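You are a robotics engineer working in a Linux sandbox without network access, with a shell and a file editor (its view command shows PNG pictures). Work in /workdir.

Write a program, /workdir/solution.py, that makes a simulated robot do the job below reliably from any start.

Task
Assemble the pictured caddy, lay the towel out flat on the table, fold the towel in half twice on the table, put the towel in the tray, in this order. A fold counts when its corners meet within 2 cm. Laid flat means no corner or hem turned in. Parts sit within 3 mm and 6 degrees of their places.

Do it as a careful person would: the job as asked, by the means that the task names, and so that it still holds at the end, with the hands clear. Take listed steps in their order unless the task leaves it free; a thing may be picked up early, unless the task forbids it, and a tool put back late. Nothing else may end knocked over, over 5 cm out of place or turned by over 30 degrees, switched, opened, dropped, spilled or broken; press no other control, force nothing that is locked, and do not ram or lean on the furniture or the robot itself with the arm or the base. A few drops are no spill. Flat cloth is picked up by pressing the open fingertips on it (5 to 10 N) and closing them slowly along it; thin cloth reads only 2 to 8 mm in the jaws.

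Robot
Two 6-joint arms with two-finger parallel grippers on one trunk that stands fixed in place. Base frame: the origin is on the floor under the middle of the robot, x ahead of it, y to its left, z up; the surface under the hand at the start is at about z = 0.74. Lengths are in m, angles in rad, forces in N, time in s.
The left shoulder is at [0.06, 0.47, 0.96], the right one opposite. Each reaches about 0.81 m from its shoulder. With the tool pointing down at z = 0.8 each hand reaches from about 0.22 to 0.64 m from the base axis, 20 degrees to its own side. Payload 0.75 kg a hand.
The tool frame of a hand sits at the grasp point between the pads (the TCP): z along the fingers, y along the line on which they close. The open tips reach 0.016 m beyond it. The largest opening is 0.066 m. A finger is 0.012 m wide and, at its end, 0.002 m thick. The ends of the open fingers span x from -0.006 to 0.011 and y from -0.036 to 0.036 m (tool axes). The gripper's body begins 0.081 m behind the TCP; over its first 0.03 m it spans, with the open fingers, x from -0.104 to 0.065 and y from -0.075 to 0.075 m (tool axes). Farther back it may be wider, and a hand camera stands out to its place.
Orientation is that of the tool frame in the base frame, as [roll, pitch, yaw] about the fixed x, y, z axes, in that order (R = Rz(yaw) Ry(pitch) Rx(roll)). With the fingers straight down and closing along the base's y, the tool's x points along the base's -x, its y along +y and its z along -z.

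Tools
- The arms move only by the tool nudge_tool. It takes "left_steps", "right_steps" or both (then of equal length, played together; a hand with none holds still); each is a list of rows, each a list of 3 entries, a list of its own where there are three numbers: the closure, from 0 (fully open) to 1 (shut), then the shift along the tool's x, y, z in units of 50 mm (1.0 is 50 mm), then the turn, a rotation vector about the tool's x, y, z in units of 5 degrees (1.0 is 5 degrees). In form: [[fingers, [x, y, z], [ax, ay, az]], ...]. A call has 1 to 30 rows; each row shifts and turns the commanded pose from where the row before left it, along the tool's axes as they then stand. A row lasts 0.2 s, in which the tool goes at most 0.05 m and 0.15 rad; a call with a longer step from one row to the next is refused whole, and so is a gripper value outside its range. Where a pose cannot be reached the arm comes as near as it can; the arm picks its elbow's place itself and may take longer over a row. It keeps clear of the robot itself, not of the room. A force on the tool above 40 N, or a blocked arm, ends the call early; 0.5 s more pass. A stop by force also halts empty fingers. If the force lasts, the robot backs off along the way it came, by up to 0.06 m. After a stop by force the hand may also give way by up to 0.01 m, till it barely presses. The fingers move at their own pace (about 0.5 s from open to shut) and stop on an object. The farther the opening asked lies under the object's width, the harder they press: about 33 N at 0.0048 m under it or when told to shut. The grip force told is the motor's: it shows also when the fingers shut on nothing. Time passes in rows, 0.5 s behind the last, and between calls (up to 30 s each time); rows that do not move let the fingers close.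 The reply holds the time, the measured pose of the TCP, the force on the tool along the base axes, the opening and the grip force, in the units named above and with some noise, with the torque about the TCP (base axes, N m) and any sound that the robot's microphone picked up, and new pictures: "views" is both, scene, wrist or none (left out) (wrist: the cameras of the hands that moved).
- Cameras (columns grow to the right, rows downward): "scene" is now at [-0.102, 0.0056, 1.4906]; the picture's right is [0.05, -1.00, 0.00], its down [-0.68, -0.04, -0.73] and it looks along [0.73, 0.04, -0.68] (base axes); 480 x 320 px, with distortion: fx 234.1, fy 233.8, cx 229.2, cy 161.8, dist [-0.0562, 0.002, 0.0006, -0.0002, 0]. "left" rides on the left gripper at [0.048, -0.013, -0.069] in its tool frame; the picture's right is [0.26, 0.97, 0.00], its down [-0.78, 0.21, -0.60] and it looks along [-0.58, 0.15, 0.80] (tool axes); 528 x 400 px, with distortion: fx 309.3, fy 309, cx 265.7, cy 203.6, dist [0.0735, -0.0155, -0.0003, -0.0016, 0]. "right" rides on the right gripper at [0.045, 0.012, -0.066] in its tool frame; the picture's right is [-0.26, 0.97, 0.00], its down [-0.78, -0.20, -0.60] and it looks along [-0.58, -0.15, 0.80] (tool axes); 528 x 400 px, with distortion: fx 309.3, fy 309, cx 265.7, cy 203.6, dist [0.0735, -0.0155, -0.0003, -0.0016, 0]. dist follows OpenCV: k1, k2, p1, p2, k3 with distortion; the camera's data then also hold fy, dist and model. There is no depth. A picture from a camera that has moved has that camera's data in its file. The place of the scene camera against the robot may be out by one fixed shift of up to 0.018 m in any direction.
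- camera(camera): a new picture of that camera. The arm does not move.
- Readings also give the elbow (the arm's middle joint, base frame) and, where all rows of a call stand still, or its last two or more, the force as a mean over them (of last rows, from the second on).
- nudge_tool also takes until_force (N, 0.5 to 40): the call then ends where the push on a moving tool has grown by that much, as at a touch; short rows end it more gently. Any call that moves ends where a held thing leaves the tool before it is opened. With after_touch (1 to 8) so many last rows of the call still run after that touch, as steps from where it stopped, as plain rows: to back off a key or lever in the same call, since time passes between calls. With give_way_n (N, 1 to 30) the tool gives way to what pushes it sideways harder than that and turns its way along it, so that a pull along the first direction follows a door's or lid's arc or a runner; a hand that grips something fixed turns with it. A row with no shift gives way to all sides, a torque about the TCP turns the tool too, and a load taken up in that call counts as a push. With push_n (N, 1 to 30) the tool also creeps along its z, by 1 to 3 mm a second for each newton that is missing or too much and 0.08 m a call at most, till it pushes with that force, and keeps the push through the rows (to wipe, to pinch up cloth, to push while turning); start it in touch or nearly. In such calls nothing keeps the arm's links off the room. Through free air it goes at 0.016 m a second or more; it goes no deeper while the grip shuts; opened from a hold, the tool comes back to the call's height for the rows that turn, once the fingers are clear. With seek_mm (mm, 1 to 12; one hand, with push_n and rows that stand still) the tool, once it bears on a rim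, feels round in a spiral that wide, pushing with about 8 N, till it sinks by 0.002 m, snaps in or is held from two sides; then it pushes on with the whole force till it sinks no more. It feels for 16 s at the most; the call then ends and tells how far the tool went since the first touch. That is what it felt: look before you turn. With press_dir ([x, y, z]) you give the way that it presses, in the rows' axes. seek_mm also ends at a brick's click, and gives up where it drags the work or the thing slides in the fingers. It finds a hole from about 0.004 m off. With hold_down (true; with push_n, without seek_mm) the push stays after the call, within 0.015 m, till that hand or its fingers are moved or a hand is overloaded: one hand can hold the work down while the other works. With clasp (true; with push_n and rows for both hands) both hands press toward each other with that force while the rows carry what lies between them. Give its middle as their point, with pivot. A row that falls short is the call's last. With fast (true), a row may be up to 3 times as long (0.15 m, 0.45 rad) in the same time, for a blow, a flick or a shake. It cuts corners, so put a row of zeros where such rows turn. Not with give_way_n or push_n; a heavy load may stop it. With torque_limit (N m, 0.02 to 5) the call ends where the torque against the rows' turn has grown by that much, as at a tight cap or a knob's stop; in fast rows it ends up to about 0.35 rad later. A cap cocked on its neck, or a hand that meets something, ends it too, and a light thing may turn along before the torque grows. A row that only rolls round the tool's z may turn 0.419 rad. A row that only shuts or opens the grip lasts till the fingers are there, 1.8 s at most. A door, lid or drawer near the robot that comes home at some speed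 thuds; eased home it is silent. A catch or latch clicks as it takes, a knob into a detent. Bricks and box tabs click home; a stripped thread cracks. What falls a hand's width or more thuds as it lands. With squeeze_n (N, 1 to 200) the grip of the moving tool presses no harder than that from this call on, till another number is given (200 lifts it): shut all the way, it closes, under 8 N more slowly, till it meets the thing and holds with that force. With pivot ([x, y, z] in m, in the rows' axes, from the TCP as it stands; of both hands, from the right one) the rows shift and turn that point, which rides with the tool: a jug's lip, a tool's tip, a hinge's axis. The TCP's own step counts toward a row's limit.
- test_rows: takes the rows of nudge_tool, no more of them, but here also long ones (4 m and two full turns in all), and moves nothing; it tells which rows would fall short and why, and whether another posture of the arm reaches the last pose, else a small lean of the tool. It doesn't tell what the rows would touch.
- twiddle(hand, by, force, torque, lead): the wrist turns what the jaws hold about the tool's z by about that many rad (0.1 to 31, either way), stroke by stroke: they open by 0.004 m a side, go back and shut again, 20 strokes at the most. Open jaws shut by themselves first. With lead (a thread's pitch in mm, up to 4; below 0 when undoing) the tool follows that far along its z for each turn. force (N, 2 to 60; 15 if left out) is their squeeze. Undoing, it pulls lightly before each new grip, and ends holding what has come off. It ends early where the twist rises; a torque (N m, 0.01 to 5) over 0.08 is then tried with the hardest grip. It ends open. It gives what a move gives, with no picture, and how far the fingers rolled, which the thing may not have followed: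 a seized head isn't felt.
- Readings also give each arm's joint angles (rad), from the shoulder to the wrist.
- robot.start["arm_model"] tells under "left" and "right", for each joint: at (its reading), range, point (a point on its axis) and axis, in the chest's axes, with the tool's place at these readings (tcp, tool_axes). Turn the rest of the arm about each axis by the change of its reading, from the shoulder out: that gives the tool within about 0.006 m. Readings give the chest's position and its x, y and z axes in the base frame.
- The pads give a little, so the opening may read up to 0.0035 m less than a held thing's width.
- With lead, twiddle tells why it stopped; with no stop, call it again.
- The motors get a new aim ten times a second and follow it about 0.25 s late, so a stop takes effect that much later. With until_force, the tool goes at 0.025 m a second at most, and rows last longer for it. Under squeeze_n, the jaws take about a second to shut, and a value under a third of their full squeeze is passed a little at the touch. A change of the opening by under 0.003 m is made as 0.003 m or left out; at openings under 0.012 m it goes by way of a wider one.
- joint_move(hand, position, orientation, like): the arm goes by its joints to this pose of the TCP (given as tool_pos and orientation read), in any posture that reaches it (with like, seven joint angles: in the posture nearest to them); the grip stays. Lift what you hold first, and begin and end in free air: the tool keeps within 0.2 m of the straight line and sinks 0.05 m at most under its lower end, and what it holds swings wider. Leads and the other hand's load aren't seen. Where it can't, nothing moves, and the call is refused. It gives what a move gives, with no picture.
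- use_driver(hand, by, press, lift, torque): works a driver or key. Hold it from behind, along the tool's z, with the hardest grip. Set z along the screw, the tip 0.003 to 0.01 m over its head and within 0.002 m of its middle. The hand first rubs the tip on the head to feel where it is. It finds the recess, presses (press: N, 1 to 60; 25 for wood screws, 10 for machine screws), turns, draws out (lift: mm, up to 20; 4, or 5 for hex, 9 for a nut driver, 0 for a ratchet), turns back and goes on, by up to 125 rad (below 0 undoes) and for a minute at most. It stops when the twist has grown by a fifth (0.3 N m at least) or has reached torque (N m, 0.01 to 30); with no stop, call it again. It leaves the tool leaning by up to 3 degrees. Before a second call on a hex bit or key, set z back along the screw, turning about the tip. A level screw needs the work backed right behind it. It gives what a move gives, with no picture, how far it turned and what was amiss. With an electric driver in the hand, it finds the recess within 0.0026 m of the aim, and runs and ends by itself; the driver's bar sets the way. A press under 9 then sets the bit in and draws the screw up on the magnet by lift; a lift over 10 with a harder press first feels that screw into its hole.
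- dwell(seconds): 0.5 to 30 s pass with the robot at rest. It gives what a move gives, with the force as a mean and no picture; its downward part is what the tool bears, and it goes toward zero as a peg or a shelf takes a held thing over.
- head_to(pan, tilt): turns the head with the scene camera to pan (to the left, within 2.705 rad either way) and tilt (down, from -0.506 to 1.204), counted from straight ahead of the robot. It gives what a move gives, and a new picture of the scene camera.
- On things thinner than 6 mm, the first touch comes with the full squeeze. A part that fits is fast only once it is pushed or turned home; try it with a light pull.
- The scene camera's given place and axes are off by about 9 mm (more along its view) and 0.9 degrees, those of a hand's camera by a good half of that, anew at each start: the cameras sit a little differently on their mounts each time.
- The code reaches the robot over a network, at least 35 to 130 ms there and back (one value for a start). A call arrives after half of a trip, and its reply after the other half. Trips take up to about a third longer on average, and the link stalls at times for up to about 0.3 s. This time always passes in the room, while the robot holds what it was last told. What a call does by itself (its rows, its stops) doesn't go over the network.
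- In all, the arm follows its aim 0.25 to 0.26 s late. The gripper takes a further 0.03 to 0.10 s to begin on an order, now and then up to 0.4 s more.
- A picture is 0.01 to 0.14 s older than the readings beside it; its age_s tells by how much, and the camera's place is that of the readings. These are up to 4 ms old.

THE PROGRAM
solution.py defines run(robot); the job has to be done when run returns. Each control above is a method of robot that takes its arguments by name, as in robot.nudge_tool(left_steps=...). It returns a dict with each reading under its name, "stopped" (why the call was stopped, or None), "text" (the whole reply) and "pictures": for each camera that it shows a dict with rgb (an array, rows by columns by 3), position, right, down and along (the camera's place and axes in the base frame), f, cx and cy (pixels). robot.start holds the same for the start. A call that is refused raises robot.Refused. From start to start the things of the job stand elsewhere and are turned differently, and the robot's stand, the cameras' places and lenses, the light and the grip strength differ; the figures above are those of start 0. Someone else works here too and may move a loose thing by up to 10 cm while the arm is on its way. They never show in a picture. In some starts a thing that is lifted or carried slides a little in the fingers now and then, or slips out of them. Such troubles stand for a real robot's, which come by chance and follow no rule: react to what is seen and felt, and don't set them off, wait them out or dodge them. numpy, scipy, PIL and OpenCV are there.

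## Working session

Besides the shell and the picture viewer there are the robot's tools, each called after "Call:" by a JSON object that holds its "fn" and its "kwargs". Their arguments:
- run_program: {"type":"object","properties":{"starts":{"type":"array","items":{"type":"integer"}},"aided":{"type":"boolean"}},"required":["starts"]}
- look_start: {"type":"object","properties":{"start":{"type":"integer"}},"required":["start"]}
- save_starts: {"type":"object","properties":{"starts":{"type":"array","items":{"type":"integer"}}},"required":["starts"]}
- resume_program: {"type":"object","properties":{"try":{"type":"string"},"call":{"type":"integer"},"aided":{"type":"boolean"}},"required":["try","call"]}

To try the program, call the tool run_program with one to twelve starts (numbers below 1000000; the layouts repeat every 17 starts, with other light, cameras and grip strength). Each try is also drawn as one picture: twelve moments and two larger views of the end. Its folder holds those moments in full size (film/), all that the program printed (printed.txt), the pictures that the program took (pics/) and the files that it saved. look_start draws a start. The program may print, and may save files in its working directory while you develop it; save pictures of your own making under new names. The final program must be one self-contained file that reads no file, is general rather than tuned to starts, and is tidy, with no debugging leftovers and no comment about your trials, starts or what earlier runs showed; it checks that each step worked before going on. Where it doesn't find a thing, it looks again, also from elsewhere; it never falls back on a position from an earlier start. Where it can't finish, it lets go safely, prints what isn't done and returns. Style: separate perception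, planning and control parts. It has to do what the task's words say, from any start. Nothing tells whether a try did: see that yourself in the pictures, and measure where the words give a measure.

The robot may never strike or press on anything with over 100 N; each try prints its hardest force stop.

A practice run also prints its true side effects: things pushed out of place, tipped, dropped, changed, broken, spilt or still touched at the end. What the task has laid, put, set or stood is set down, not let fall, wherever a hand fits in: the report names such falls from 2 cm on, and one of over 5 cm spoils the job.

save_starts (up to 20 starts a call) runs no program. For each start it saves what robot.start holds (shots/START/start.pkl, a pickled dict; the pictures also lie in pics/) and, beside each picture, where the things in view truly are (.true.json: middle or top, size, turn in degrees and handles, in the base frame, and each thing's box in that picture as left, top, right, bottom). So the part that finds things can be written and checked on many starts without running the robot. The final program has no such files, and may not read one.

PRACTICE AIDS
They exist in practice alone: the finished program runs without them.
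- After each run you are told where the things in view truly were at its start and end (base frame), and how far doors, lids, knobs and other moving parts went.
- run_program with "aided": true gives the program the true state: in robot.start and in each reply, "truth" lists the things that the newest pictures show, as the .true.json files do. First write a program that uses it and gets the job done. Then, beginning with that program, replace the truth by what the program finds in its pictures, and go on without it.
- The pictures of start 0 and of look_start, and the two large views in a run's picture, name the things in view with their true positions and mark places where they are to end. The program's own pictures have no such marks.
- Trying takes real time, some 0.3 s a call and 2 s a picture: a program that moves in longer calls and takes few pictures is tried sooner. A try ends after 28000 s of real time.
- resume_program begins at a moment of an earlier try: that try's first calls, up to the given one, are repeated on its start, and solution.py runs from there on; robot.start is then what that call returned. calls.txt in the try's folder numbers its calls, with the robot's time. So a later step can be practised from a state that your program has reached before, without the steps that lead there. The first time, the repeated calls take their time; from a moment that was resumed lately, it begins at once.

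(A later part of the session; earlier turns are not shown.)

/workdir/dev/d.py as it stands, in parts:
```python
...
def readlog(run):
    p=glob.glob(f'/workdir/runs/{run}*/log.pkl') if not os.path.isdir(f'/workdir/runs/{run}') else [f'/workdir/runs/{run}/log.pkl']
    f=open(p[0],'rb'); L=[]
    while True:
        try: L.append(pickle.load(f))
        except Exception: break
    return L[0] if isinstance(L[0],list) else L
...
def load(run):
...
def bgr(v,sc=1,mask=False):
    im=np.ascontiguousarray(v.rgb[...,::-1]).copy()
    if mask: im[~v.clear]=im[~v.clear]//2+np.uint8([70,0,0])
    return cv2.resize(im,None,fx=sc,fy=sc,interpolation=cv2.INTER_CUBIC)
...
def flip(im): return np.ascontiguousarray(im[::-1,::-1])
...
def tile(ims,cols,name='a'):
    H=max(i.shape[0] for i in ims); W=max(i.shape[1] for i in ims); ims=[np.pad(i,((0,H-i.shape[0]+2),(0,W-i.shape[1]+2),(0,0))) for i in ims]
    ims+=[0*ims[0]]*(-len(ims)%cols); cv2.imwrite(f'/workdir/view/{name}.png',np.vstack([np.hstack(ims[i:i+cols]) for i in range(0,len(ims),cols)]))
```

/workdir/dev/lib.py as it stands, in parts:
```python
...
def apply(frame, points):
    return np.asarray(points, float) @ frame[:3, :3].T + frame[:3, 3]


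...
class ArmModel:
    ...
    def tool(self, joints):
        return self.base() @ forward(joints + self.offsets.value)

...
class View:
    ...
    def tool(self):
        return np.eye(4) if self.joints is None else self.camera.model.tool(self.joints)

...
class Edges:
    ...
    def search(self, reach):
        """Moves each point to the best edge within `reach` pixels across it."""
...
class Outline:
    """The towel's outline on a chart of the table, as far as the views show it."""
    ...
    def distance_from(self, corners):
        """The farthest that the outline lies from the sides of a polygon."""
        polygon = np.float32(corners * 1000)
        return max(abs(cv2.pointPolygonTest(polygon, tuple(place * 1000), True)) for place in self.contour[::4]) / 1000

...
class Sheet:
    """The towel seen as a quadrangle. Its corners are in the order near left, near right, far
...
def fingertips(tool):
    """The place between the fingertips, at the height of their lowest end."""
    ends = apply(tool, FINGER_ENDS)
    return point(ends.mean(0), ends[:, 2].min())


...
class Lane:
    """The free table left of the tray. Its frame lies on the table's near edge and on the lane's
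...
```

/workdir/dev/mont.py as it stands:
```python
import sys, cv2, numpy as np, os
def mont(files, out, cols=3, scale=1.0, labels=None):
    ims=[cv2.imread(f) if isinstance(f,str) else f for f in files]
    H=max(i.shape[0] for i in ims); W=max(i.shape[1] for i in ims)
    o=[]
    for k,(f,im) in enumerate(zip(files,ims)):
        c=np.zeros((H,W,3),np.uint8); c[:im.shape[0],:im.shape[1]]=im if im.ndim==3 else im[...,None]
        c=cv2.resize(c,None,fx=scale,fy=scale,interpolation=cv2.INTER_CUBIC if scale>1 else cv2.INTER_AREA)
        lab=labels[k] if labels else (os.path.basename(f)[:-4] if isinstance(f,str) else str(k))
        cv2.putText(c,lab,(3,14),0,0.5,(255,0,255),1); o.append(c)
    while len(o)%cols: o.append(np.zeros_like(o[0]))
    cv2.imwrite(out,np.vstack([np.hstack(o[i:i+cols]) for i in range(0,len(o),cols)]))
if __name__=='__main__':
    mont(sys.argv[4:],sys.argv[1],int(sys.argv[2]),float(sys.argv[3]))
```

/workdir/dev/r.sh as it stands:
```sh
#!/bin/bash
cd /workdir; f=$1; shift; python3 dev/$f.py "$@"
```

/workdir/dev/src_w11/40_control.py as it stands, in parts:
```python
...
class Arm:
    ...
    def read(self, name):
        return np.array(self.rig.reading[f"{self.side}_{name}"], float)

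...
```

View /workdir/view/a.png

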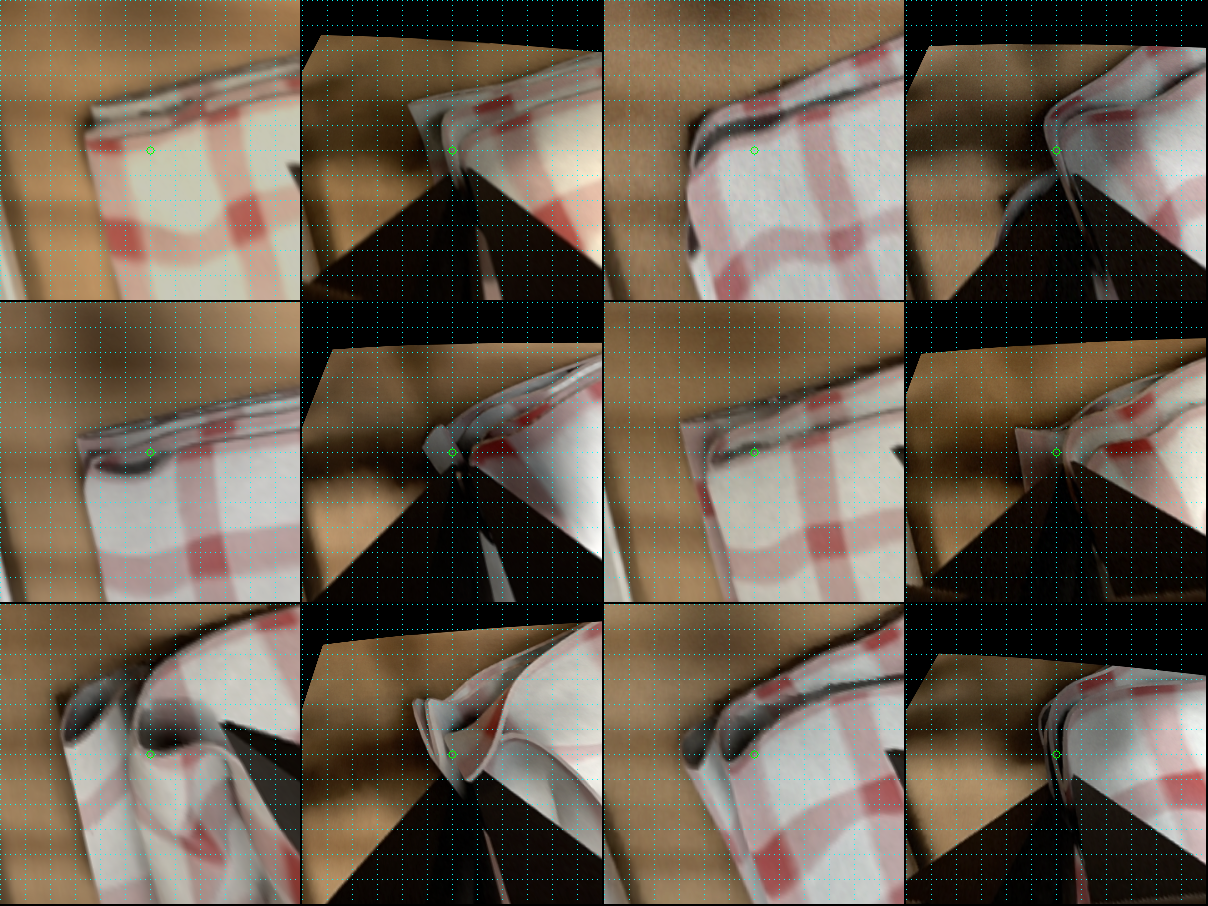

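```bash
cd /workdir && cat > dev/t130.py <<'E'
from d import *
import re,glob
for f in sorted(glob.glob('/workdir/runs/06[23]_start*/notes.txt')):
    run=f.split('/')[-2]; txt=open(f).read(); P=[m for m in re.finditer(r'pinch # (\d+) (.) \[(\d+), -6\](?: F ([\d.]+))? at (\[.*?\]) ax (-?\d+) lean (\d+) w ([\d.]+)',txt)]
    spans=[(int(a[1]),k) for k,pat in (('strip','DONE turn_strip'),('pack','DONE turn_packet'),('x','DONE fold_strip'),('x','TRAY'),('x','RETRY')) for a in re.finditer(pat+r' # (\d+)',txt)]
    if not any(k!='x' for _,k in spans): continue
    L=readlog(run)
    for m in P:
        n=int(m[1]); kind=max([s for s in spans if s[0]<n],default=(0,'x'))[1]
        if kind=='x': continue
        side='left' if m[2]=='l' else 'right'; op=int(m[3])/1e3
        js=[j for j in range(n-14,n) if L[j][0]!='camera' and side+'_grip_width' in L[j][2]]
        j0=max(j for j in js if L[j][2][side+'_grip_width']>op-.004); j1=min(j for j in js if j>j0)
        F=[L[j][2][side+'_ft_force'] for j in (j0,j1)]
        print(side[0],kind,run[1:3]+'/'+run[9:],m[3],m[4],'lean',m[7],'Fz',round(F[0][2]),round(F[1][2]),'w1',round(L[j1][2][side+'_grip_width']*1e4),'w',round(float(m[8])*1e4))
E
sh dev/r.sh t130 | sort | awk '{printf "%-58s%s",$0,(NR%2?"":"\n")}'; echo; grep -n "TWO_EDGES =\|TWO_FOLDS =" dev/src_w11/42_cloth.py; sed -n '/^def sweeping/,/^def carry/p' dev/src_w11/42_cloth.py | grep -v '^$\|"""' | head -24; grep -n "press" src/40_control.py src/30_planning.py
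```

```text
l pack 62/16 40 None lean 13 Fz 11 16 w1 29 w 27          l pack 62/22 40 None lean 16 Fz 8 12 w1 43 w 30           
l pack 62/26 40 None lean 6 Fz 12 10 w1 108 w 105         l pack 62/3 40 None lean 6 Fz 11 10 w1 32 w 28            
l pack 62/3 40 None lean 6 Fz 11 14 w1 28 w 28            l pack 63/0 40 8.0 lean 6 Fz 10 12 w1 74 w 66             
l pack 63/14 40 8.0 lean 13 Fz 13 11 w1 26 w 21           l pack 63/21 40 8.0 lean 9 Fz 12 10 w1 23 w 23            
l pack 63/26 40 8.0 lean 6 Fz 11 10 w1 73 w 65            l pack 63/4 40 8.0 lean 11 Fz 13 10 w1 31 w 27            
l pack 63/6 40 8.0 lean 6 Fz 10 12 w1 45 w 42             l strip 62/0 32 None lean 6 Fz 13 18 w1 58 w 27           
l strip 62/10 32 None lean 6 Fz 16 12 w1 49 w 24          l strip 62/16 32 None lean 6 Fz 11 10 w1 85 w 22          
l strip 62/16 32 None lean 8 Fz 10 10 w1 87 w 22          l strip 62/22 32 None lean 6 Fz 12 10 w1 78 w 41          
l strip 62/26 32 None lean 6 Fz 13 11 w1 27 w 27          l strip 62/26 32 None lean 8 Fz 7 10 w1 27 w 27           
l strip 62/3 32 None lean 6 Fz 10 12 w1 73 w 28           l strip 62/8 32 None lean 10 Fz 13 10 w1 82 w 37          
l strip 63/0 34 9.0 lean 6 Fz 19 18 w1 46 w 22            l strip 63/10 34 9.0 lean 8 Fz 13 15 w1 80 w 18           
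l strip 63/10 38 11.0 lean 3 Fz 14 14 w1 88 w 18          l strip 63/10 43 12.0 lean 4 Fz 16 16 w1 24 w 24          
l strip 63/14 34 9.0 lean 5 Fz 16 12 w1 83 w 18           l strip 63/14 38 11.0 lean 3 Fz 15 18 w1 47 w 23          
l strip 63/21 34 9.0 lean 5 Fz 14 0 w1 138 w 18           l strip 63/21 38 11.0 lean 3 Fz 18 3 w1 109 w 23          
l strip 63/26 34 9.0 lean 5 Fz 14 11 w1 54 w 19           l strip 63/26 34 9.0 lean 5 Fz 15 12 w1 65 w 27           
l strip 63/26 38 11.0 lean 3 Fz 16 22 w1 38 w 30          l strip 63/26 43 12.0 lean 5 Fz 15 2 w1 316 w 35          
l strip 63/4 34 9.0 lean 5 Fz 18 -1 w1 182 w 23           l strip 63/6 34 9.0 lean 5 Fz 13 9 w1 72 w 24             
r pack 62/16 40 None lean 35 Fz 12 8 w1 27 w 27           r pack 62/22 40 None lean 32 Fz 13 8 w1 38 w 38           
r pack 62/26 40 None lean 35 Fz 11 11 w1 38 w 35          r pack 62/26 40 None lean 35 Fz 12 11 w1 70 w 41          
r pack 62/3 40 None lean 32 Fz 9 7 w1 24 w 21             r pack 63/0 40 8.0 lean 32 Fz 10 13 w1 27 w 26            
r pack 63/14 40 8.0 lean 32 Fz 20 16 w1 36 w 31           r pack 63/21 40 8.0 lean 32 Fz 11 13 w1 57 w 26           
r pack 63/26 40 8.0 lean 32 Fz 11 11 w1 38 w 35           r pack 63/4 40 8.0 lean 35 Fz 11 13 w1 86 w 34            
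r pack 63/6 40 8.0 lean 32 Fz 11 11 w1 75 w 24            r strip 62/0 32 None lean 32 Fz 10 10 w1 21 w 19          
r strip 62/0 32 None lean 32 Fz 11 9 w1 19 w 19           r strip 62/0 32 None lean 32 Fz 9 10 w1 18 w 18           
r strip 62/10 32 None lean 32 Fz 10 9 w1 18 w 14          r strip 62/10 32 None lean 32 Fz 11 6 w1 18 w 18          
r strip 62/10 32 None lean 32 Fz 9 9 w1 18 w 18           r strip 62/16 32 None lean 32 Fz 10 10 w1 21 w 20         
r strip 62/16 32 None lean 32 Fz 10 13 w1 20 w 18         r strip 62/22 32 None lean 32 Fz 11 12 w1 24 w 24         
r strip 62/26 32 None lean 32 Fz 10 8 w1 30 w 27          r strip 62/26 32 None lean 32 Fz 11 10 w1 22 w 19         
r strip 62/26 32 None lean 32 Fz 11 10 w1 57 w 19         r strip 62/26 32 None lean 32 Fz 11 11 w1 30 w 19         
r strip 62/3 32 None lean 32 Fz 9 13 w1 63 w 24           r strip 62/8 32 None lean 32 Fz 11 12 w1 34 w 20          
r strip 63/0 34 9.0 lean 32 Fz 12 11 w1 19 w 19           r strip 63/0 38 11.0 lean 32 Fz 14 14 w1 35 w 34          
r strip 63/10 34 9.0 lean 32 Fz 19 18 w1 24 w 24          r strip 63/14 34 9.0 lean 32 Fz 26 19 w1 26 w 18          
r strip 63/14 38 11.0 lean 32 Fz 24 20 w1 23 w 23         r strip 63/21 34 9.0 lean 32 Fz 12 1 w1 143 w 16          
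r strip 63/21 38 11.0 lean 32 Fz 13 3 w1 104 w 26         r strip 63/26 34 9.0 lean 32 Fz 12 14 w1 65 w 24          
r strip 63/26 34 9.0 lean 32 Fz 13 14 w1 27 w 27          r strip 63/4 34 9.0 lean 32 Fz 13 2 w1 176 w 22           
r strip 63/6 34 9.0 lean 32 Fz 15 11 w1 54 w 18           r strip 63/6 38 11.0 lean 32 Fz 13 14 w1 87 w 27          

16:TWO_EDGES = Bite(0.032, -0.006, 0.1, 0.02, 0.0019, 0.024)
17:TWO_FOLDS = Bite(0.04, -0.006, 0.11, 0.024, 0.0019, 0.03)
def sweeping(arm, tool, opening, press):
    side, tilt = np.sign(tool[2, 1]), abs(tool[2, 1])
    arm.opening = width = arm.width
    start, motion = arm.tool, arm.plan().wait(1, press=press)
    pivot, axis = apply(start, [0, side * width / 2, FINGER_TIP]), unit(np.cross(side * tool[:3, 1], UP))
    rotation = start[:3, :3]
    for gap in np.linspace(width, 0, int(width / 0.004) + 2)[1:]:
        more = tilt * opening * (1 / max(gap, opening / SCOOP) - 1 / max(width, opening / SCOOP))
        steeper, same = (pose(each, pivot - each @ [0, side * gap / 2, FINGER_TIP]) for each in (turn(more * axis) @ start[:3, :3], rotation))
        motion.line(reached := steeper if usable(arm.model, steeper) else same, rows=1, opening=gap)
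        rotation = reached[:3, :3]
    return motion
def pinch(rig, poses, bite):
    opening, sweep = bite.opening, bite.sweep
    press_down(rig, poses, opening)
    presses = {arm: arm.press for arm in poses}
    for _ in range(4 if sweep else 0):
        with contextlib.suppress(Stopped):
            if sweeps := [sweeping(arm, tool, opening, presses[arm]) for arm, tool in poses.items() if arm.width > 0.012]:
                rig.play(*sweeps)
            break
    rig.grip(list(poses), 0.0, 1 if sweep else 4)
    lifted = {arm: shifted(arm.tool, 0.012 * UP) for arm in poses}
    for _ in range(2):
src/40_control.py:23:    """A planned run of one arm: for each row the joint angles, opening and force of pressing."""
src/40_control.py:27:        self.steps = [(arm.joints, arm.opening, arm.press)]
src/40_control.py:33:    def add(self, path, opening=None, press=None):
src/40_control.py:34:        _, old_opening, old_press = self.steps[-1]
src/40_control.py:36:        press = old_press if press is None else press
src/40_control.py:39:                               old_press + share * (press - old_press)))
src/40_control.py:99:        for (before, _, _), (joints, opening, press) in zip(self.steps, self.steps[1:]):
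src/40_control.py:100:            loaded = sag(joints, press * UP)
src/40_control.py:114:        self.opening, self.press = OPENING, 0.0
src/40_control.py:222:                arm.command, arm.press = None, 0.0
src/40_control.py:242:            _, motion.arm.opening, motion.arm.press = motion.steps[-1]
src/40_control.py:251:                    arm.command, arm.press = None, 0.0
src/30_planning.py:7:    with contextlib.suppress(Failure):
```

```bash
cd /workdir && cat > dev/t131.py <<'E'
from d import *
rig,V,T=load('063_start10'); ims=[]
for n in (185,187,189,191):
    for cam in ('left','right'):
        v=max([v for v in V[cam] if v.call<=n],key=lambda v:v.call); im=flip(bgr(v,.7)).copy(); P=fingertips(v.tool())
        t=v.truth.get('towel'); print(cam,v.call,P.round(3),t and (apply(rig.w.toMine,t['own_corners'])*1e3).round().astype(int).tolist())
        ims.append(im)
tile(ims,4)
E
sh dev/r.sh t131; sed -n '/DONE turn_strip # 145/,/far # 185/p' runs/063_start10/notes.txt | head -3 | cut -c1-200; for s in 15 21 26 6 4 1; do grep -B9 'CHECK (\(np.\)\?False' runs/063_start$s/notes.txt | grep -E 'sheet' | tail -n 3| cut -c1-120; done | head -20
```

```text
left 185 [0.477 0.178 0.78 ] [[474, 46, 790], [472, 46, 771], [560, 50, 741], [554, 47, 742]]
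right 185 [0.472 0.06  0.77 ] [[474, 46, 790], [472, 46, 771], [560, 50, 741], [554, 47, 742]]
left 187 [0.472 0.18  0.783] [[471, 46, 791], [469, 46, 772], [539, 53, 741], [533, 50, 742]]
right 187 [0.469 0.06  0.771] [[471, 46, 791], [469, 46, 772], [539, 53, 741], [533, 50, 742]]
left 189 [0.462 0.179 0.783] [[462, 46, 793], [460, 46, 774], [499, 66, 741], [493, 62, 742]]
right 189 [0.46  0.06  0.772] [[462, 46, 793], [460, 46, 774], [499, 66, 741], [493, 62, 742]]
left 191 [0.453 0.18  0.783] [[452, 48, 792], [450, 47, 773], [471, 72, 741], [465, 68, 742]]
right 191 [0.45  0.061 0.771] [[452, 48, 792], [450, 47, 773], [471, 72, 741], [465, 68, 742]]
DONE turn_strip # 145 t 369 {'10': [9, 9], '32': [6, 6]} 0.5
  strip [[25, 188], [29, 22], [480, -1], [505, 167]]
  pinch # 154 l [34, -6] F 9.0 at [333, 189] ax -179 lean 8 w 0.0018 c 0 [-7, -139, 7] []
  sheet [477, 319, 481, 324] yaw 1 flaw 8 blunt [4, 3, 5, 6] ang [104, 104, 95, 82] area 1.01
  sheet [478, 323, 479, 323] yaw 0 flaw 9 blunt [4, 4, 6, 6] ang [96, 112, 94, 84] area 1.01
  sheet [478, 323, 479, 323] yaw 0 flaw 9 blunt [4, 4, 6, 6] ang [96, 112, 94, 84] area 1.01
  sheet [435, 326, 471, 327] yaw -5 flaw 11 blunt [1, 2, 7, 3] ang [98, 88, 82, 88] area 0.98
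  sheet [435, 326, 471, 327] yaw -5 flaw 11 blunt [1, 2, 7, 3] ang [98, 88, 82, 88] area 0.98
  sheet [453, 324, 474, 343] yaw -4 flaw 17 blunt [4, 7, 5, 5] ang [87, 83, 86, 104] area 1.0
  sheet [453, 324, 474, 343] yaw -4 flaw 17 blunt [4, 7, 5, 5] ang [87, 83, 86, 104] area 1.0
  sheet [455, 335, 473, 326] yaw -4 flaw 11 blunt [6, 4, 5, 3] ang [73, 95, 96, 102] area 1.0
  sheet [448, 333, 475, 323] yaw 0 flaw 6 blunt [3, 3, 5, 4] ang [100, 99, 94, 101] area 0.99
  sheet [448, 333, 475, 323] yaw 0 flaw 6 blunt [3, 3, 5, 4] ang [100, 99, 94, 101] area 0.99
  sheet [474, 301, 476, 335] yaw -1 flaw 23 blunt [4, 5, 5, 6] ang [94, 105, 98, 102] area 1.01
  sheet [460, 320, 473, 330] yaw 0 flaw 7 blunt [5, 4, 7, 5] ang [96, 81, 87, 91] area 1.0
  sheet [460, 320, 473, 330] yaw 0 flaw 7 blunt [5, 4, 7, 5] ang [96, 81, 87, 91] area 1.0
  sheet [471, 307, 471, 322] yaw -3 flaw 16 blunt [5, 5, 5, 4] ang [111, 86, 103, 88] area 0.98
  sheet [471, 307, 471, 322] yaw -3 flaw 16 blunt [5, 5, 5, 4] ang [111, 86, 103, 88] area 0.98
```

View /workdir/view/a.png

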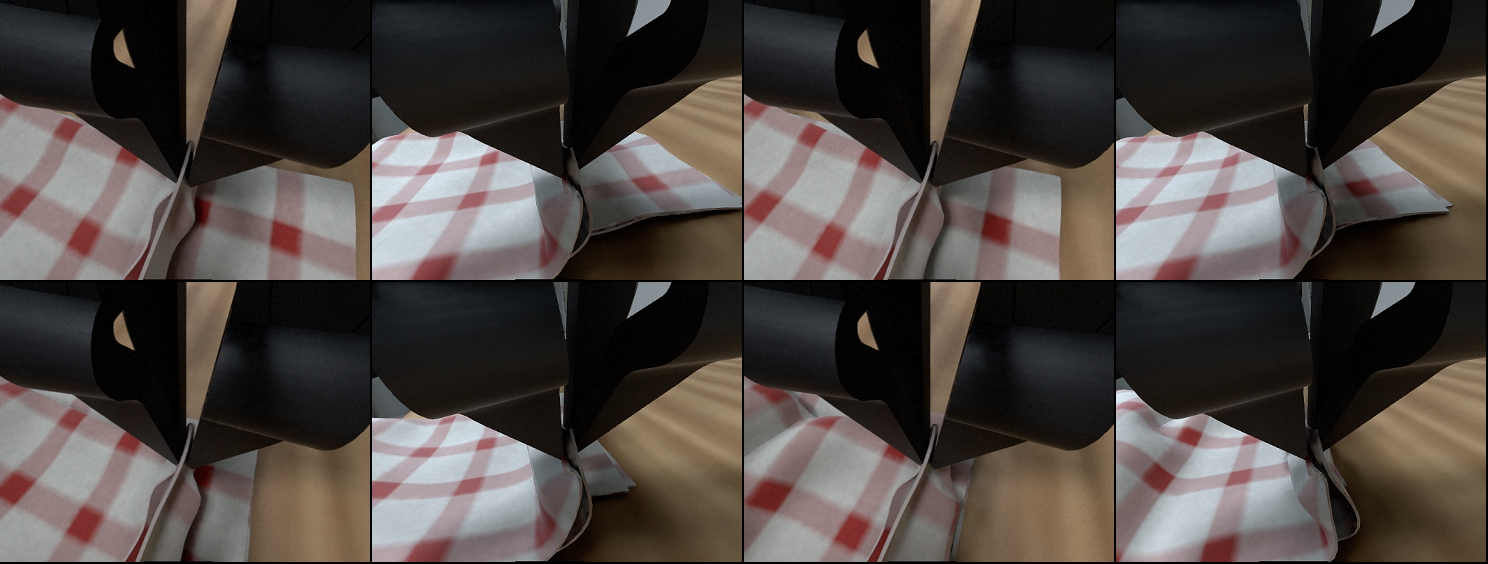

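```bash
cd /workdir; cat > dev/t132.py <<'E'
from d import *
import re,glob
L=readlog('063_start2')
for j in range(62,69):
    r=L[j][2]; print(j,L[j][0],r['t'],r.get('left_tool_pos'),r.get('left_grip_width'),(r.get('stopped') or '')[:50])
for run,ns in (('063_start10',(238,239,240,299,300,301)),('063_start16',(112,113)),('063_start1',(191,192))):
    L=readlog(run); print(run,[(j,L[j][2].get('left_grip_width'),L[j][2].get('right_grip_width')) for j in ns])
rig,V,T=load('063_start15')
for n in (76,87):
    v=max([v for v in V['scene'] if v.call<=n],key=lambda v:v.call); w=rig.w; lane=Lane(w.near_edge,w.left_edge,w.tray); o=Outline([v],lane.chart,w); s=Sheet(o)
    print((s.corners*1e3).round().tolist(),s.flaw,(apply(w.toMine,v.truth['towel']['own_corners'])*1e3).round().tolist(), o.distance_from(np.array([(278,363),(288,-110),(626,-109),(612,370)])/1e3))
E
sh dev/r.sh t132; grep -h '^  tail' runs/063_start*/notes.txt | sed 's/  tail //; s/ dist.*//; s/, /,/' | tr '\n' ' '; echo; for a in "4 54" "20 151"; do set -- $a; grep -B4 "RETRY # $2 " runs/063_start$1/notes.txt | sed 's/, /,/g' | cut -c1-140; done; grep -h 'pinch #' runs/063_start*/notes.txt | awk '{for(i=1;i<=NF;i++) if($i=="w") print $(i+1)}' | sort -n | uniq -c | head -14 | tr '\n' ' '; grep -n "def holds" -A4 src/40_control.py
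```

```text
62 nudge_tool 168.1 [0.5385, -0.0359, 0.7622] 0.0012 
63 nudge_tool 169.9 [0.5363, -0.0344, 0.7681] 0.0012 
[99,31] [170,27] [135,96] [165,98] [30,72] [149,77] [148,127] [57,101] [108,39] [82,87] [104,120] [62,89] [147,9] [79,78] [114,71] [111,96] [69,56] [85,44] [78,-18] [471,150] [524,96] [96,36] [106,2] [88,31] [94,11] [89,72] [89,-9] [37,50] [41,163] [75,58] [39,115] [63,68] [66,27] [53,82] [70,61] [30,60] [96,20] [145,75] [66,146] [67,110] [86,70] [153,136] [51,79] [5,80] [81,18] [63,13] [45,17] [90,5] [83,37] 
  hem 423 wav 16 [123,87] False area 0.5
NEXT turn ['open']
  hem 423 wav 16 [123,87] False area 0.5
  hem 423 wav 16 [123,87] False area 0.5
RETRY # 54 Failure('a place on the towel is out of reach') <- lay_flat make_move take_near_side take_side side_pinch edge_pinch pinch_pose
  hem 458 wav 5 [114,101] True area 0.5
NEXT fling ['open']
  hem 458 wav 5 [114,101] True area 0.5
  hem 458 wav 5 [114,101] True area 0.5
RETRY # 151 Failure('a place on the towel is out of reach') <- lay_flat make_move take_near_side take_side side_pinch edge_pinch pinch_pose
     29 0.0       1 0.0001       1 0.0002       1 0.0005       1 0.0008       2 0.001       2 0.0011       2 0.0012       4 0.0013       9 0.0014      28 0.0016       2 0.0017      65 0.0018      13 0.0019 142:    def holds(self):
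143-        return bool(self.opening == 0 and self.width > 0.001)
144-
145-    def plan(self):
146-        return Motion(self)Traceback (most recent call last):
  File "/workdir/dev/t132.py", line 5, in <module>
    r=L[j][2]; print(j,L[j][0],r['t'],r.get('left_tool_pos'),r.get('left_grip_width'),(r.get('stopped') or '')[:50])
                               ~^^^^^
KeyError: 't'
```

```bash
cd /workdir && sed -i "s/r\['t'\]/r.get('t')/" dev/t132.py && sh dev/r.sh t132; sed -n '/^class Motion/,/^class Arm/p' src/40_control.py | grep -v '^$' | sed -n '8,82p'; cat dev/fake2.py | head -60
```

```text
62 nudge_tool 168.1 [0.5385, -0.0359, 0.7622] 0.0012 
63 nudge_tool 169.9 [0.5363, -0.0344, 0.7681] 0.0012 
64 camera None None None 
65 camera None None None 
66 nudge_tool 172.1 [0.5369, -0.0336, 0.885] 0.0012 
67 nudge_tool 176.4 [0.3398, 0.1754, 1.3378] 0.0012 
68 nudge_tool 179.3 [0.2479, 0.0327, 1.3423] 0.0009 
063_start10 [(238, 0.0021, 0.0014), (239, 0.0021, 0.0014), (240, 0.0021, 0.001), (299, None, None), (300, 0.0095, 0.0014), (301, 0.0095, 0.001)]
063_start16 [(112, None, None), (113, 0.002, 0.001)]
063_start1 [(191, None, None), (192, 0.0023, 0.0)]
[[307.0, 368.0], [319.0, -106.0], [632.0, -108.0], [633.0, 368.0]] 0.015487878215784892 [[624.0, -108.0, 741.0], [290.0, -108.0, 748.0], [279.0, 357.0, 747.0], [610.0, 367.0, 741.0]] 0.028780143760376763
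[[307.0, 369.0], [318.0, -106.0], [632.0, -110.0], [635.0, 368.0]] 0.014916012185046875 [[624.0, -108.0, 741.0], [290.0, -108.0, 748.0], [279.0, 358.0, 746.0], [610.0, 367.0, 741.0]] 0.029138857735969678
        return self.arm.model.tool(self.steps[-1][0])
    def add(self, path, opening=None, press=None):
        _, old_opening, old_press = self.steps[-1]
        opening = old_opening if opening is None else opening
        press = old_press if press is None else press
        for share, joints in zip(np.linspace(0, 1, len(path) + 1)[1:], path):
            self.steps.append((joints, old_opening + share * (opening - old_opening),
                               old_press + share * (press - old_press)))
        return self
    def rows_to(self, target, speed):
        distance, angle = separation(self.tool, target)
        return max(1, int(np.ceil(max(distance / speed, angle / 0.6) / ROW_TIME)))
    def line(self, target, speed=0.15, rows=None, **changes):
        """Goes on to a pose along a straight line."""
        start, path = self.tool, [self.steps[-1][0]]
        rows = rows or self.rows_to(target, speed)
        for share in np.linspace(0, 1, rows + 1)[1:]:
            joints = self.arm.model.solve(blend(start, target, share), path[-1])
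            if joints is None:
                raise Failure(f"the {self.arm.side} arm cannot reach {target[:3, 3].round(2)}")
            path.append(joints)
        return self.add(path[1:], **changes)
    def shift(self, shift, speed=0.15, **options):
        return self.line(shifted(self.tool, shift), speed, **options)
    def swing(self, joints, speed=0.2, **changes):
        """Goes on to a posture by turning all joints evenly."""
        start = self.steps[-1][0]
        tools = [forward(q) for q in np.linspace(start, joints, 9)]
        distance, angle = np.sum([separation(a, b) for a, b in zip(tools, tools[1:])], 0)
        rows = int(np.ceil(max(distance / speed, angle / 0.6, np.abs(joints - start).max() / 0.9, 0.01) / ROW_TIME))
        return self.add(np.linspace(start, joints, rows + 1)[1:], **changes)
    def reach(self, place, rotation, near=None, **options):
        joints = reaching(self.arm.model, place, rotation, near, **options)
        if joints is None:
            raise Failure(f"the {self.arm.side} arm cannot reach {place.round(2)}")
        return joints
    def turn_to(self, place, rotation):
        """The angle through which the tool turns on its way to a place."""
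        return separation(self.tool, self.arm.model.tool(self.reach(place, rotation)))[1]
    def carry(self, place, rows, rotation):
        """Takes the fingertips straight to a place and the tool as near to a rotation as it gets there."""
        start, end, path = self.tool, self.arm.model.tool(self.reach(place, rotation)), [self.steps[-1][0]]
        for share in np.linspace(0, 1, rows + 1)[1:]:
            between = fingertips(start) + share * (place - fingertips(start))
            path.append(self.reach(between, blend(start, end, share)[:3, :3], path[-1], relaxed=FULL_STRETCH))
        return self.add(path[1:])
    def goto(self, tool, speed=0.25, **changes):
        """Swings to the posture for a pose."""
        joints = self.arm.model.solve(tool)
        if joints is None:
            raise Failure(f"the {self.arm.side} arm cannot reach {tool[:3, 3].round(2)}")
        return self.swing(joints, speed, **changes)
    def wait(self, rows, **changes):
        return self.add([self.steps[-1][0]] * rows, **changes)
    def commands(self):
        """Poses to command, which lead the planned ones by the joints' friction and sag."""
        commands = []
        for (before, _, _), (joints, opening, press) in zip(self.steps, self.steps[1:]):
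            loaded = sag(joints, press * UP)
            effort = joints - before + np.clip(sag(joints, 0 * UP) - loaded, -5e-4, 5e-4)
            lead = FRICTION * np.clip(effort / 5e-4, -1, 1)
            commands.append((self.arm.model.shoulder @ forward(joints + lead - loaded), opening))
        return commands
class Arm:
# dry run of the folding and tray steps, with clearances between the hands and to the assembled caddy
from fake import *
from scipy.spatial import cKDTree
BOX=np.array(list(itertools.product(np.linspace(-.104,.065,9),np.linspace(-.075,.075,8),(-.081,-.096,-.111))))
BACK=np.array(list(itertools.product(np.linspace(-.045,.045,4),np.linspace(-.045,.045,4),np.linspace(-.11,-.22,6))))
FIN=np.array([[0,y,z] for y in (-.03,0,.03) for z in np.linspace(.016,-.08,5)])
def cloud(a,q):
    T=a.model.tool(q); (_,_,_),(e,wr,_)=links(q+a.model.offsets.value); arm=apply(a.model.base(),np.linspace(wr,e,6))
    return np.vstack([apply(T,np.vstack([BOX,BACK,FIN])),arm])
for n in (sys.argv[1:] or range(17)):
    n=int(n); run=sorted(glob.glob(f'/workdir/runs/0[2-5]?_start{n}')+glob.glob(f'/workdir/runs/0[2-5]?_start{n+17}'))[-1].split('/')[-1]
    Arm.joints,Arm.width,Arm.read=OLD; T=load(run)[2]; rig,w=dry(run); F=Folding(w); S=Spreading(w); L,R=rig.left,rig.right; lane=F.lane; print('==',n,lane.frame[:2,3].round(3))
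    c=T['sink caddy']; cad=pose(rot_z(np.radians(c['yaw'])),point(apply(w.toMine,c['centre']),TABLE))
    brush=np.array([apply(cad,[s*abs(PARTS[-1].seat[0,3]),0,z]) for s in (1,-1) for z in np.linspace(0,.1,8)]) 
    worst=[9,9]; where=[]; play0=rig.play
    def play(*ms,**o):
        N=max(len(m.steps) for m in ms); Q={a:[rig.J[a]]*N for a in (L,R)}
        for m in ms: Q[m.arm]=[m.steps[min(i,len(m.steps)-1)][0] for i in range(N)]
        for ql,qr in zip(Q[L],Q[R]):
            A,B=cloud(L,ql),cloud(R,qr); d=cKDTree(A).query(B)[0].min(); d<worst[0] and where.__setitem__(slice(None),[fingertips(a.model.tool(q)).round(3) for a,q in ((L,ql),(R,qr))]); worst[0]=min(worst[0],d); worst[1]=min(worst[1],cKDTree(brush).query(B)[0].min())
        return play0(*ms,**o)
    rig.play=play; cur=[None]; Arm.width=property(lambda s:max(.0045,s.opening)); Arm.look=lambda s:None
    def closely(s,poses):
        rig.play(*[a.plan().swing(backed_off(a.model,T,.12),.25,opening=OPENING) for a,T in poses.items()]); return [cur[0].outline]*len(poses)
    TowelHands.look_closely=closely; lib.Outline=lambda *a:None; lib.far_corners=lambda o,g,y:(print('    far',g.round(3).tolist()),g+[0,F.lane.at(0,F.lane.local(cur[0].corners[1])[1])[1]+.012-g[1,1]])[1]; lib.left_out=lambda *a:False
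    def survey(s): w.rest(L,R); s.lane=Lane(w.near_edge,w.left_edge,w.tray); return cur[0].outline
    TowelHands.survey=survey; lib.Sheet=lambda o:cur[0]; lib.Hem=lambda o,y:type('H',(),{'corners':o.c[:2].copy()})
    def made(c):
        s=sheet(lane,0,1,0,1); c=np.array(sorted(c,key=lambda p:(bearing(p-c.mean(0))-np.pi/2)%(2*np.pi))); s.corners=c; s.outline=Rect(c); s.sides=np.linalg.norm(np.roll(c,-1,0)-c,axis=1)
        s.yaw=bearing(c[[0,3]].mean(0)-c[[1,2]].mean(0))-np.pi/2; s.axis=s.yaw+np.pi/2*(s.sides[0]>s.sides[1]); return s
    if not hasattr(lib,'_tr'): lib._tr=Folding.turn_round
    def tr(s,spots,goal,angle,*rot):
        lib._tr(s,spots,goal,angle,*rot); mid=np.mean(spots,0); end=goal[:2]+rot_z(angle)[:2,:2]@(mid-spots[1])
        cur[0]=made((cur[0].corners-mid)@rot_z(-angle/CREEP)[:2,:2]+end)
    Folding.turn_round=tr
    def step(name,f):
        t=rig.time; worst[:]=9,9
        try: f(); print('  ',name,'ok',round(rig.time-t),'clear',np.round(worst,3),where if worst[0]<.02 else "",[(a.tips[:2].round(3).tolist(),round(np.degrees(np.arccos(min(1,-a.tool[2,2]))))) for a in (L,R)] if name in('tray','fold2') else '')
        except Failure as e: print('  ',name,'FAIL',e)
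    def rest(): w.rest(L,R); L.opening=R.opening=OPENING
    s=cur[0]=sheet(lane,.045,.375,0,.468); os.environ.get('F1') and step('fold1',lambda:(F.fold_sheet(s),rest()))
    inw=unit(np.roll(s.corners,1,0)-s.corners)+unit(np.roll(s.corners,-1,0)-s.corners)
    cur[0]=sheet(lane,.045,.21,0,.468); step('turn',lambda:F.turn_strip(cur[0])); c=lane.local(cur[0].corners[1])[1]
    step('fold2',lambda:F.fold_strip(cur[0])); far=lane.local(R.tips)[0]; rest()
    cur[0]=sheet(lane,far-.234,far,c,c+.165); step('packet',lambda:F.turn_packet(cur[0])); s=cur[0]; home=w.tray.pose(); g=F.beside(s)
    print('    packet',s.corners.mean(0).round(3),round(s.axis,2),'tray',home[:2,3].round(3),g[:2,3].round(3))
    step('trayL',lambda:F.move_tray(g,.012)); step('tray',lambda:F.put_in_tray(s)); print('     in tray',[apply(inverse(w.tray.pose()),a.tips).round(3) for a in (L,R)]); rest()
    step('trayR',lambda:F.move_tray(home,.025))
```

```bash
cd /workdir && cat > dev/t133.py <<'E'
from d import *
import re,glob
for f in sorted(glob.glob('/workdir/runs/063_start*/notes.txt')+glob.glob('/workdir/runs/062_start[38]/notes.txt')+glob.glob('/workdir/runs/062_start22/notes.txt')+glob.glob('/workdir/runs/062_start16/notes.txt')):
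    run=f.split('/')[-2]; m=re.search(r'(?:CHECK .*|FLAT) # (\d+)',open(f).read())
    if not m: continue
    rig,V,T=load(run); w=rig.w; v=max([v for v in V['scene'] if v.call<=int(m[1])],key=lambda v:v.call); lane=Lane(w.near_edge,w.left_edge,w.tray); s=Sheet(Outline([v],lane.chart,w))
    c=apply(w.toMine,v.truth['towel']['own_corners'])[:,:2]; e=[x-c[np.linalg.norm(c-x,axis=1).argmin()] for x in s.corners]
    print(run,(np.array(e)*1e3).round().astype(int).tolist(),'mount',np.round(rig.camera.mount.value*1e3).astype(int).tolist())
E
sh dev/r.sh t133 | sed 's/, /,/g'; sed -n '/fit(views, \[tray\], \[48/,$p' src/50_task.py; grep -n "mount = " src/*.py
```

```text
062_start16 [[3,-1],[9,-5],[5,1],[8,5]] mount [0,3,-3,5,8,6]
062_start22 [[-6,11],[1,-2],[-4,2],[-4,4]] mount [5,-1,-7,4,8,8]
062_start3 [[4,1],[2,1],[4,2],[-2,-1]] mount [-15,5,-14,4,-10,11]
062_start8 [[6,10],[5,0],[22,-16],[6,4]] mount [-10,-11,-2,5,1,8]
063_start0 [[-3,7],[1,3],[0,-4],[1,1]] mount [-7,-3,5,6,4,2]
063_start1 [[6,26],[4,1],[11,-8],[5,7]] mount [-7,7,-3,0,2,24]
063_start10 [[1,2],[19,-2],[9,-3],[-3,1]] mount [-7,0,-9,-7,7,3]
063_start14 [[2,4],[4,-1],[14,-5],[2,9]] mount [2,3,-19,3,5,23]
063_start15 [[28,11],[28,2],[8,-2],[25,1]] mount [-16,1,13,-10,-6,19]
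063_start20 [[-5,6],[-1,-9],[1,1],[11,0]] mount [-11,4,4,-5,3,-8]
063_start21 [[-1,-6],[3,2],[-1,-3],[-5,-4]] mount [-11,6,4,-2,5,-5]
063_start26 [[0,6],[10,-5],[0,3],[7,8]] mount [-4,9,12,3,2,5]
063_start4 [[2,5],[2,-1],[0,-5],[1,-22]] mount [1,-2,0,-1,5,9]
063_start6 [[4,6],[4,-1],[6,-2],[3,1]] mount [-21,7,2,2,-2,24]
        fit(views, [tray], [48, 40, 28], calibrate=[u for model in models for u in (model.offsets, model.stand)])
        fit(views, [tray] + fingers, [18, 10, 6], calibrate=unknowns)
        fit(views, [near, left], [36, 24, 16])
        fit(views, [tray, near, left] + fingers, [14, 9, 6, 4, 3, 2, 2], calibrate=unknowns)
        landmarks = [body.fixed() for body in (tray, near, left)]
        scan([overview], landmarks, rig.camera.mount, 20)
        fit([overview], landmarks, [3, 2, 2], calibrate=[rig.camera.mount])
        if min(body.support for body in (tray, near, left)) < 0.65 or min(body.support for body in landmarks) < 0.45:
            raise Failure("the views do not agree")
        self.near_edge, self.left_edge, self.leaflet = near, left, spot_leaflet(overview)
src/10_geometry.py:152:        self.mount = Unknown(0.01, 0.01, 0.008, 0.006, 0.006, 0.012)
src/20_fit.py:52:        self.mount = Unknown(0.02, 0.02, 0.02, 0.012, 0.012, 0.018)
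src/20_fit.py:54:            self.seat, self.mount = inverse(model.tool(joints)) @ self.seat, model.mount
```

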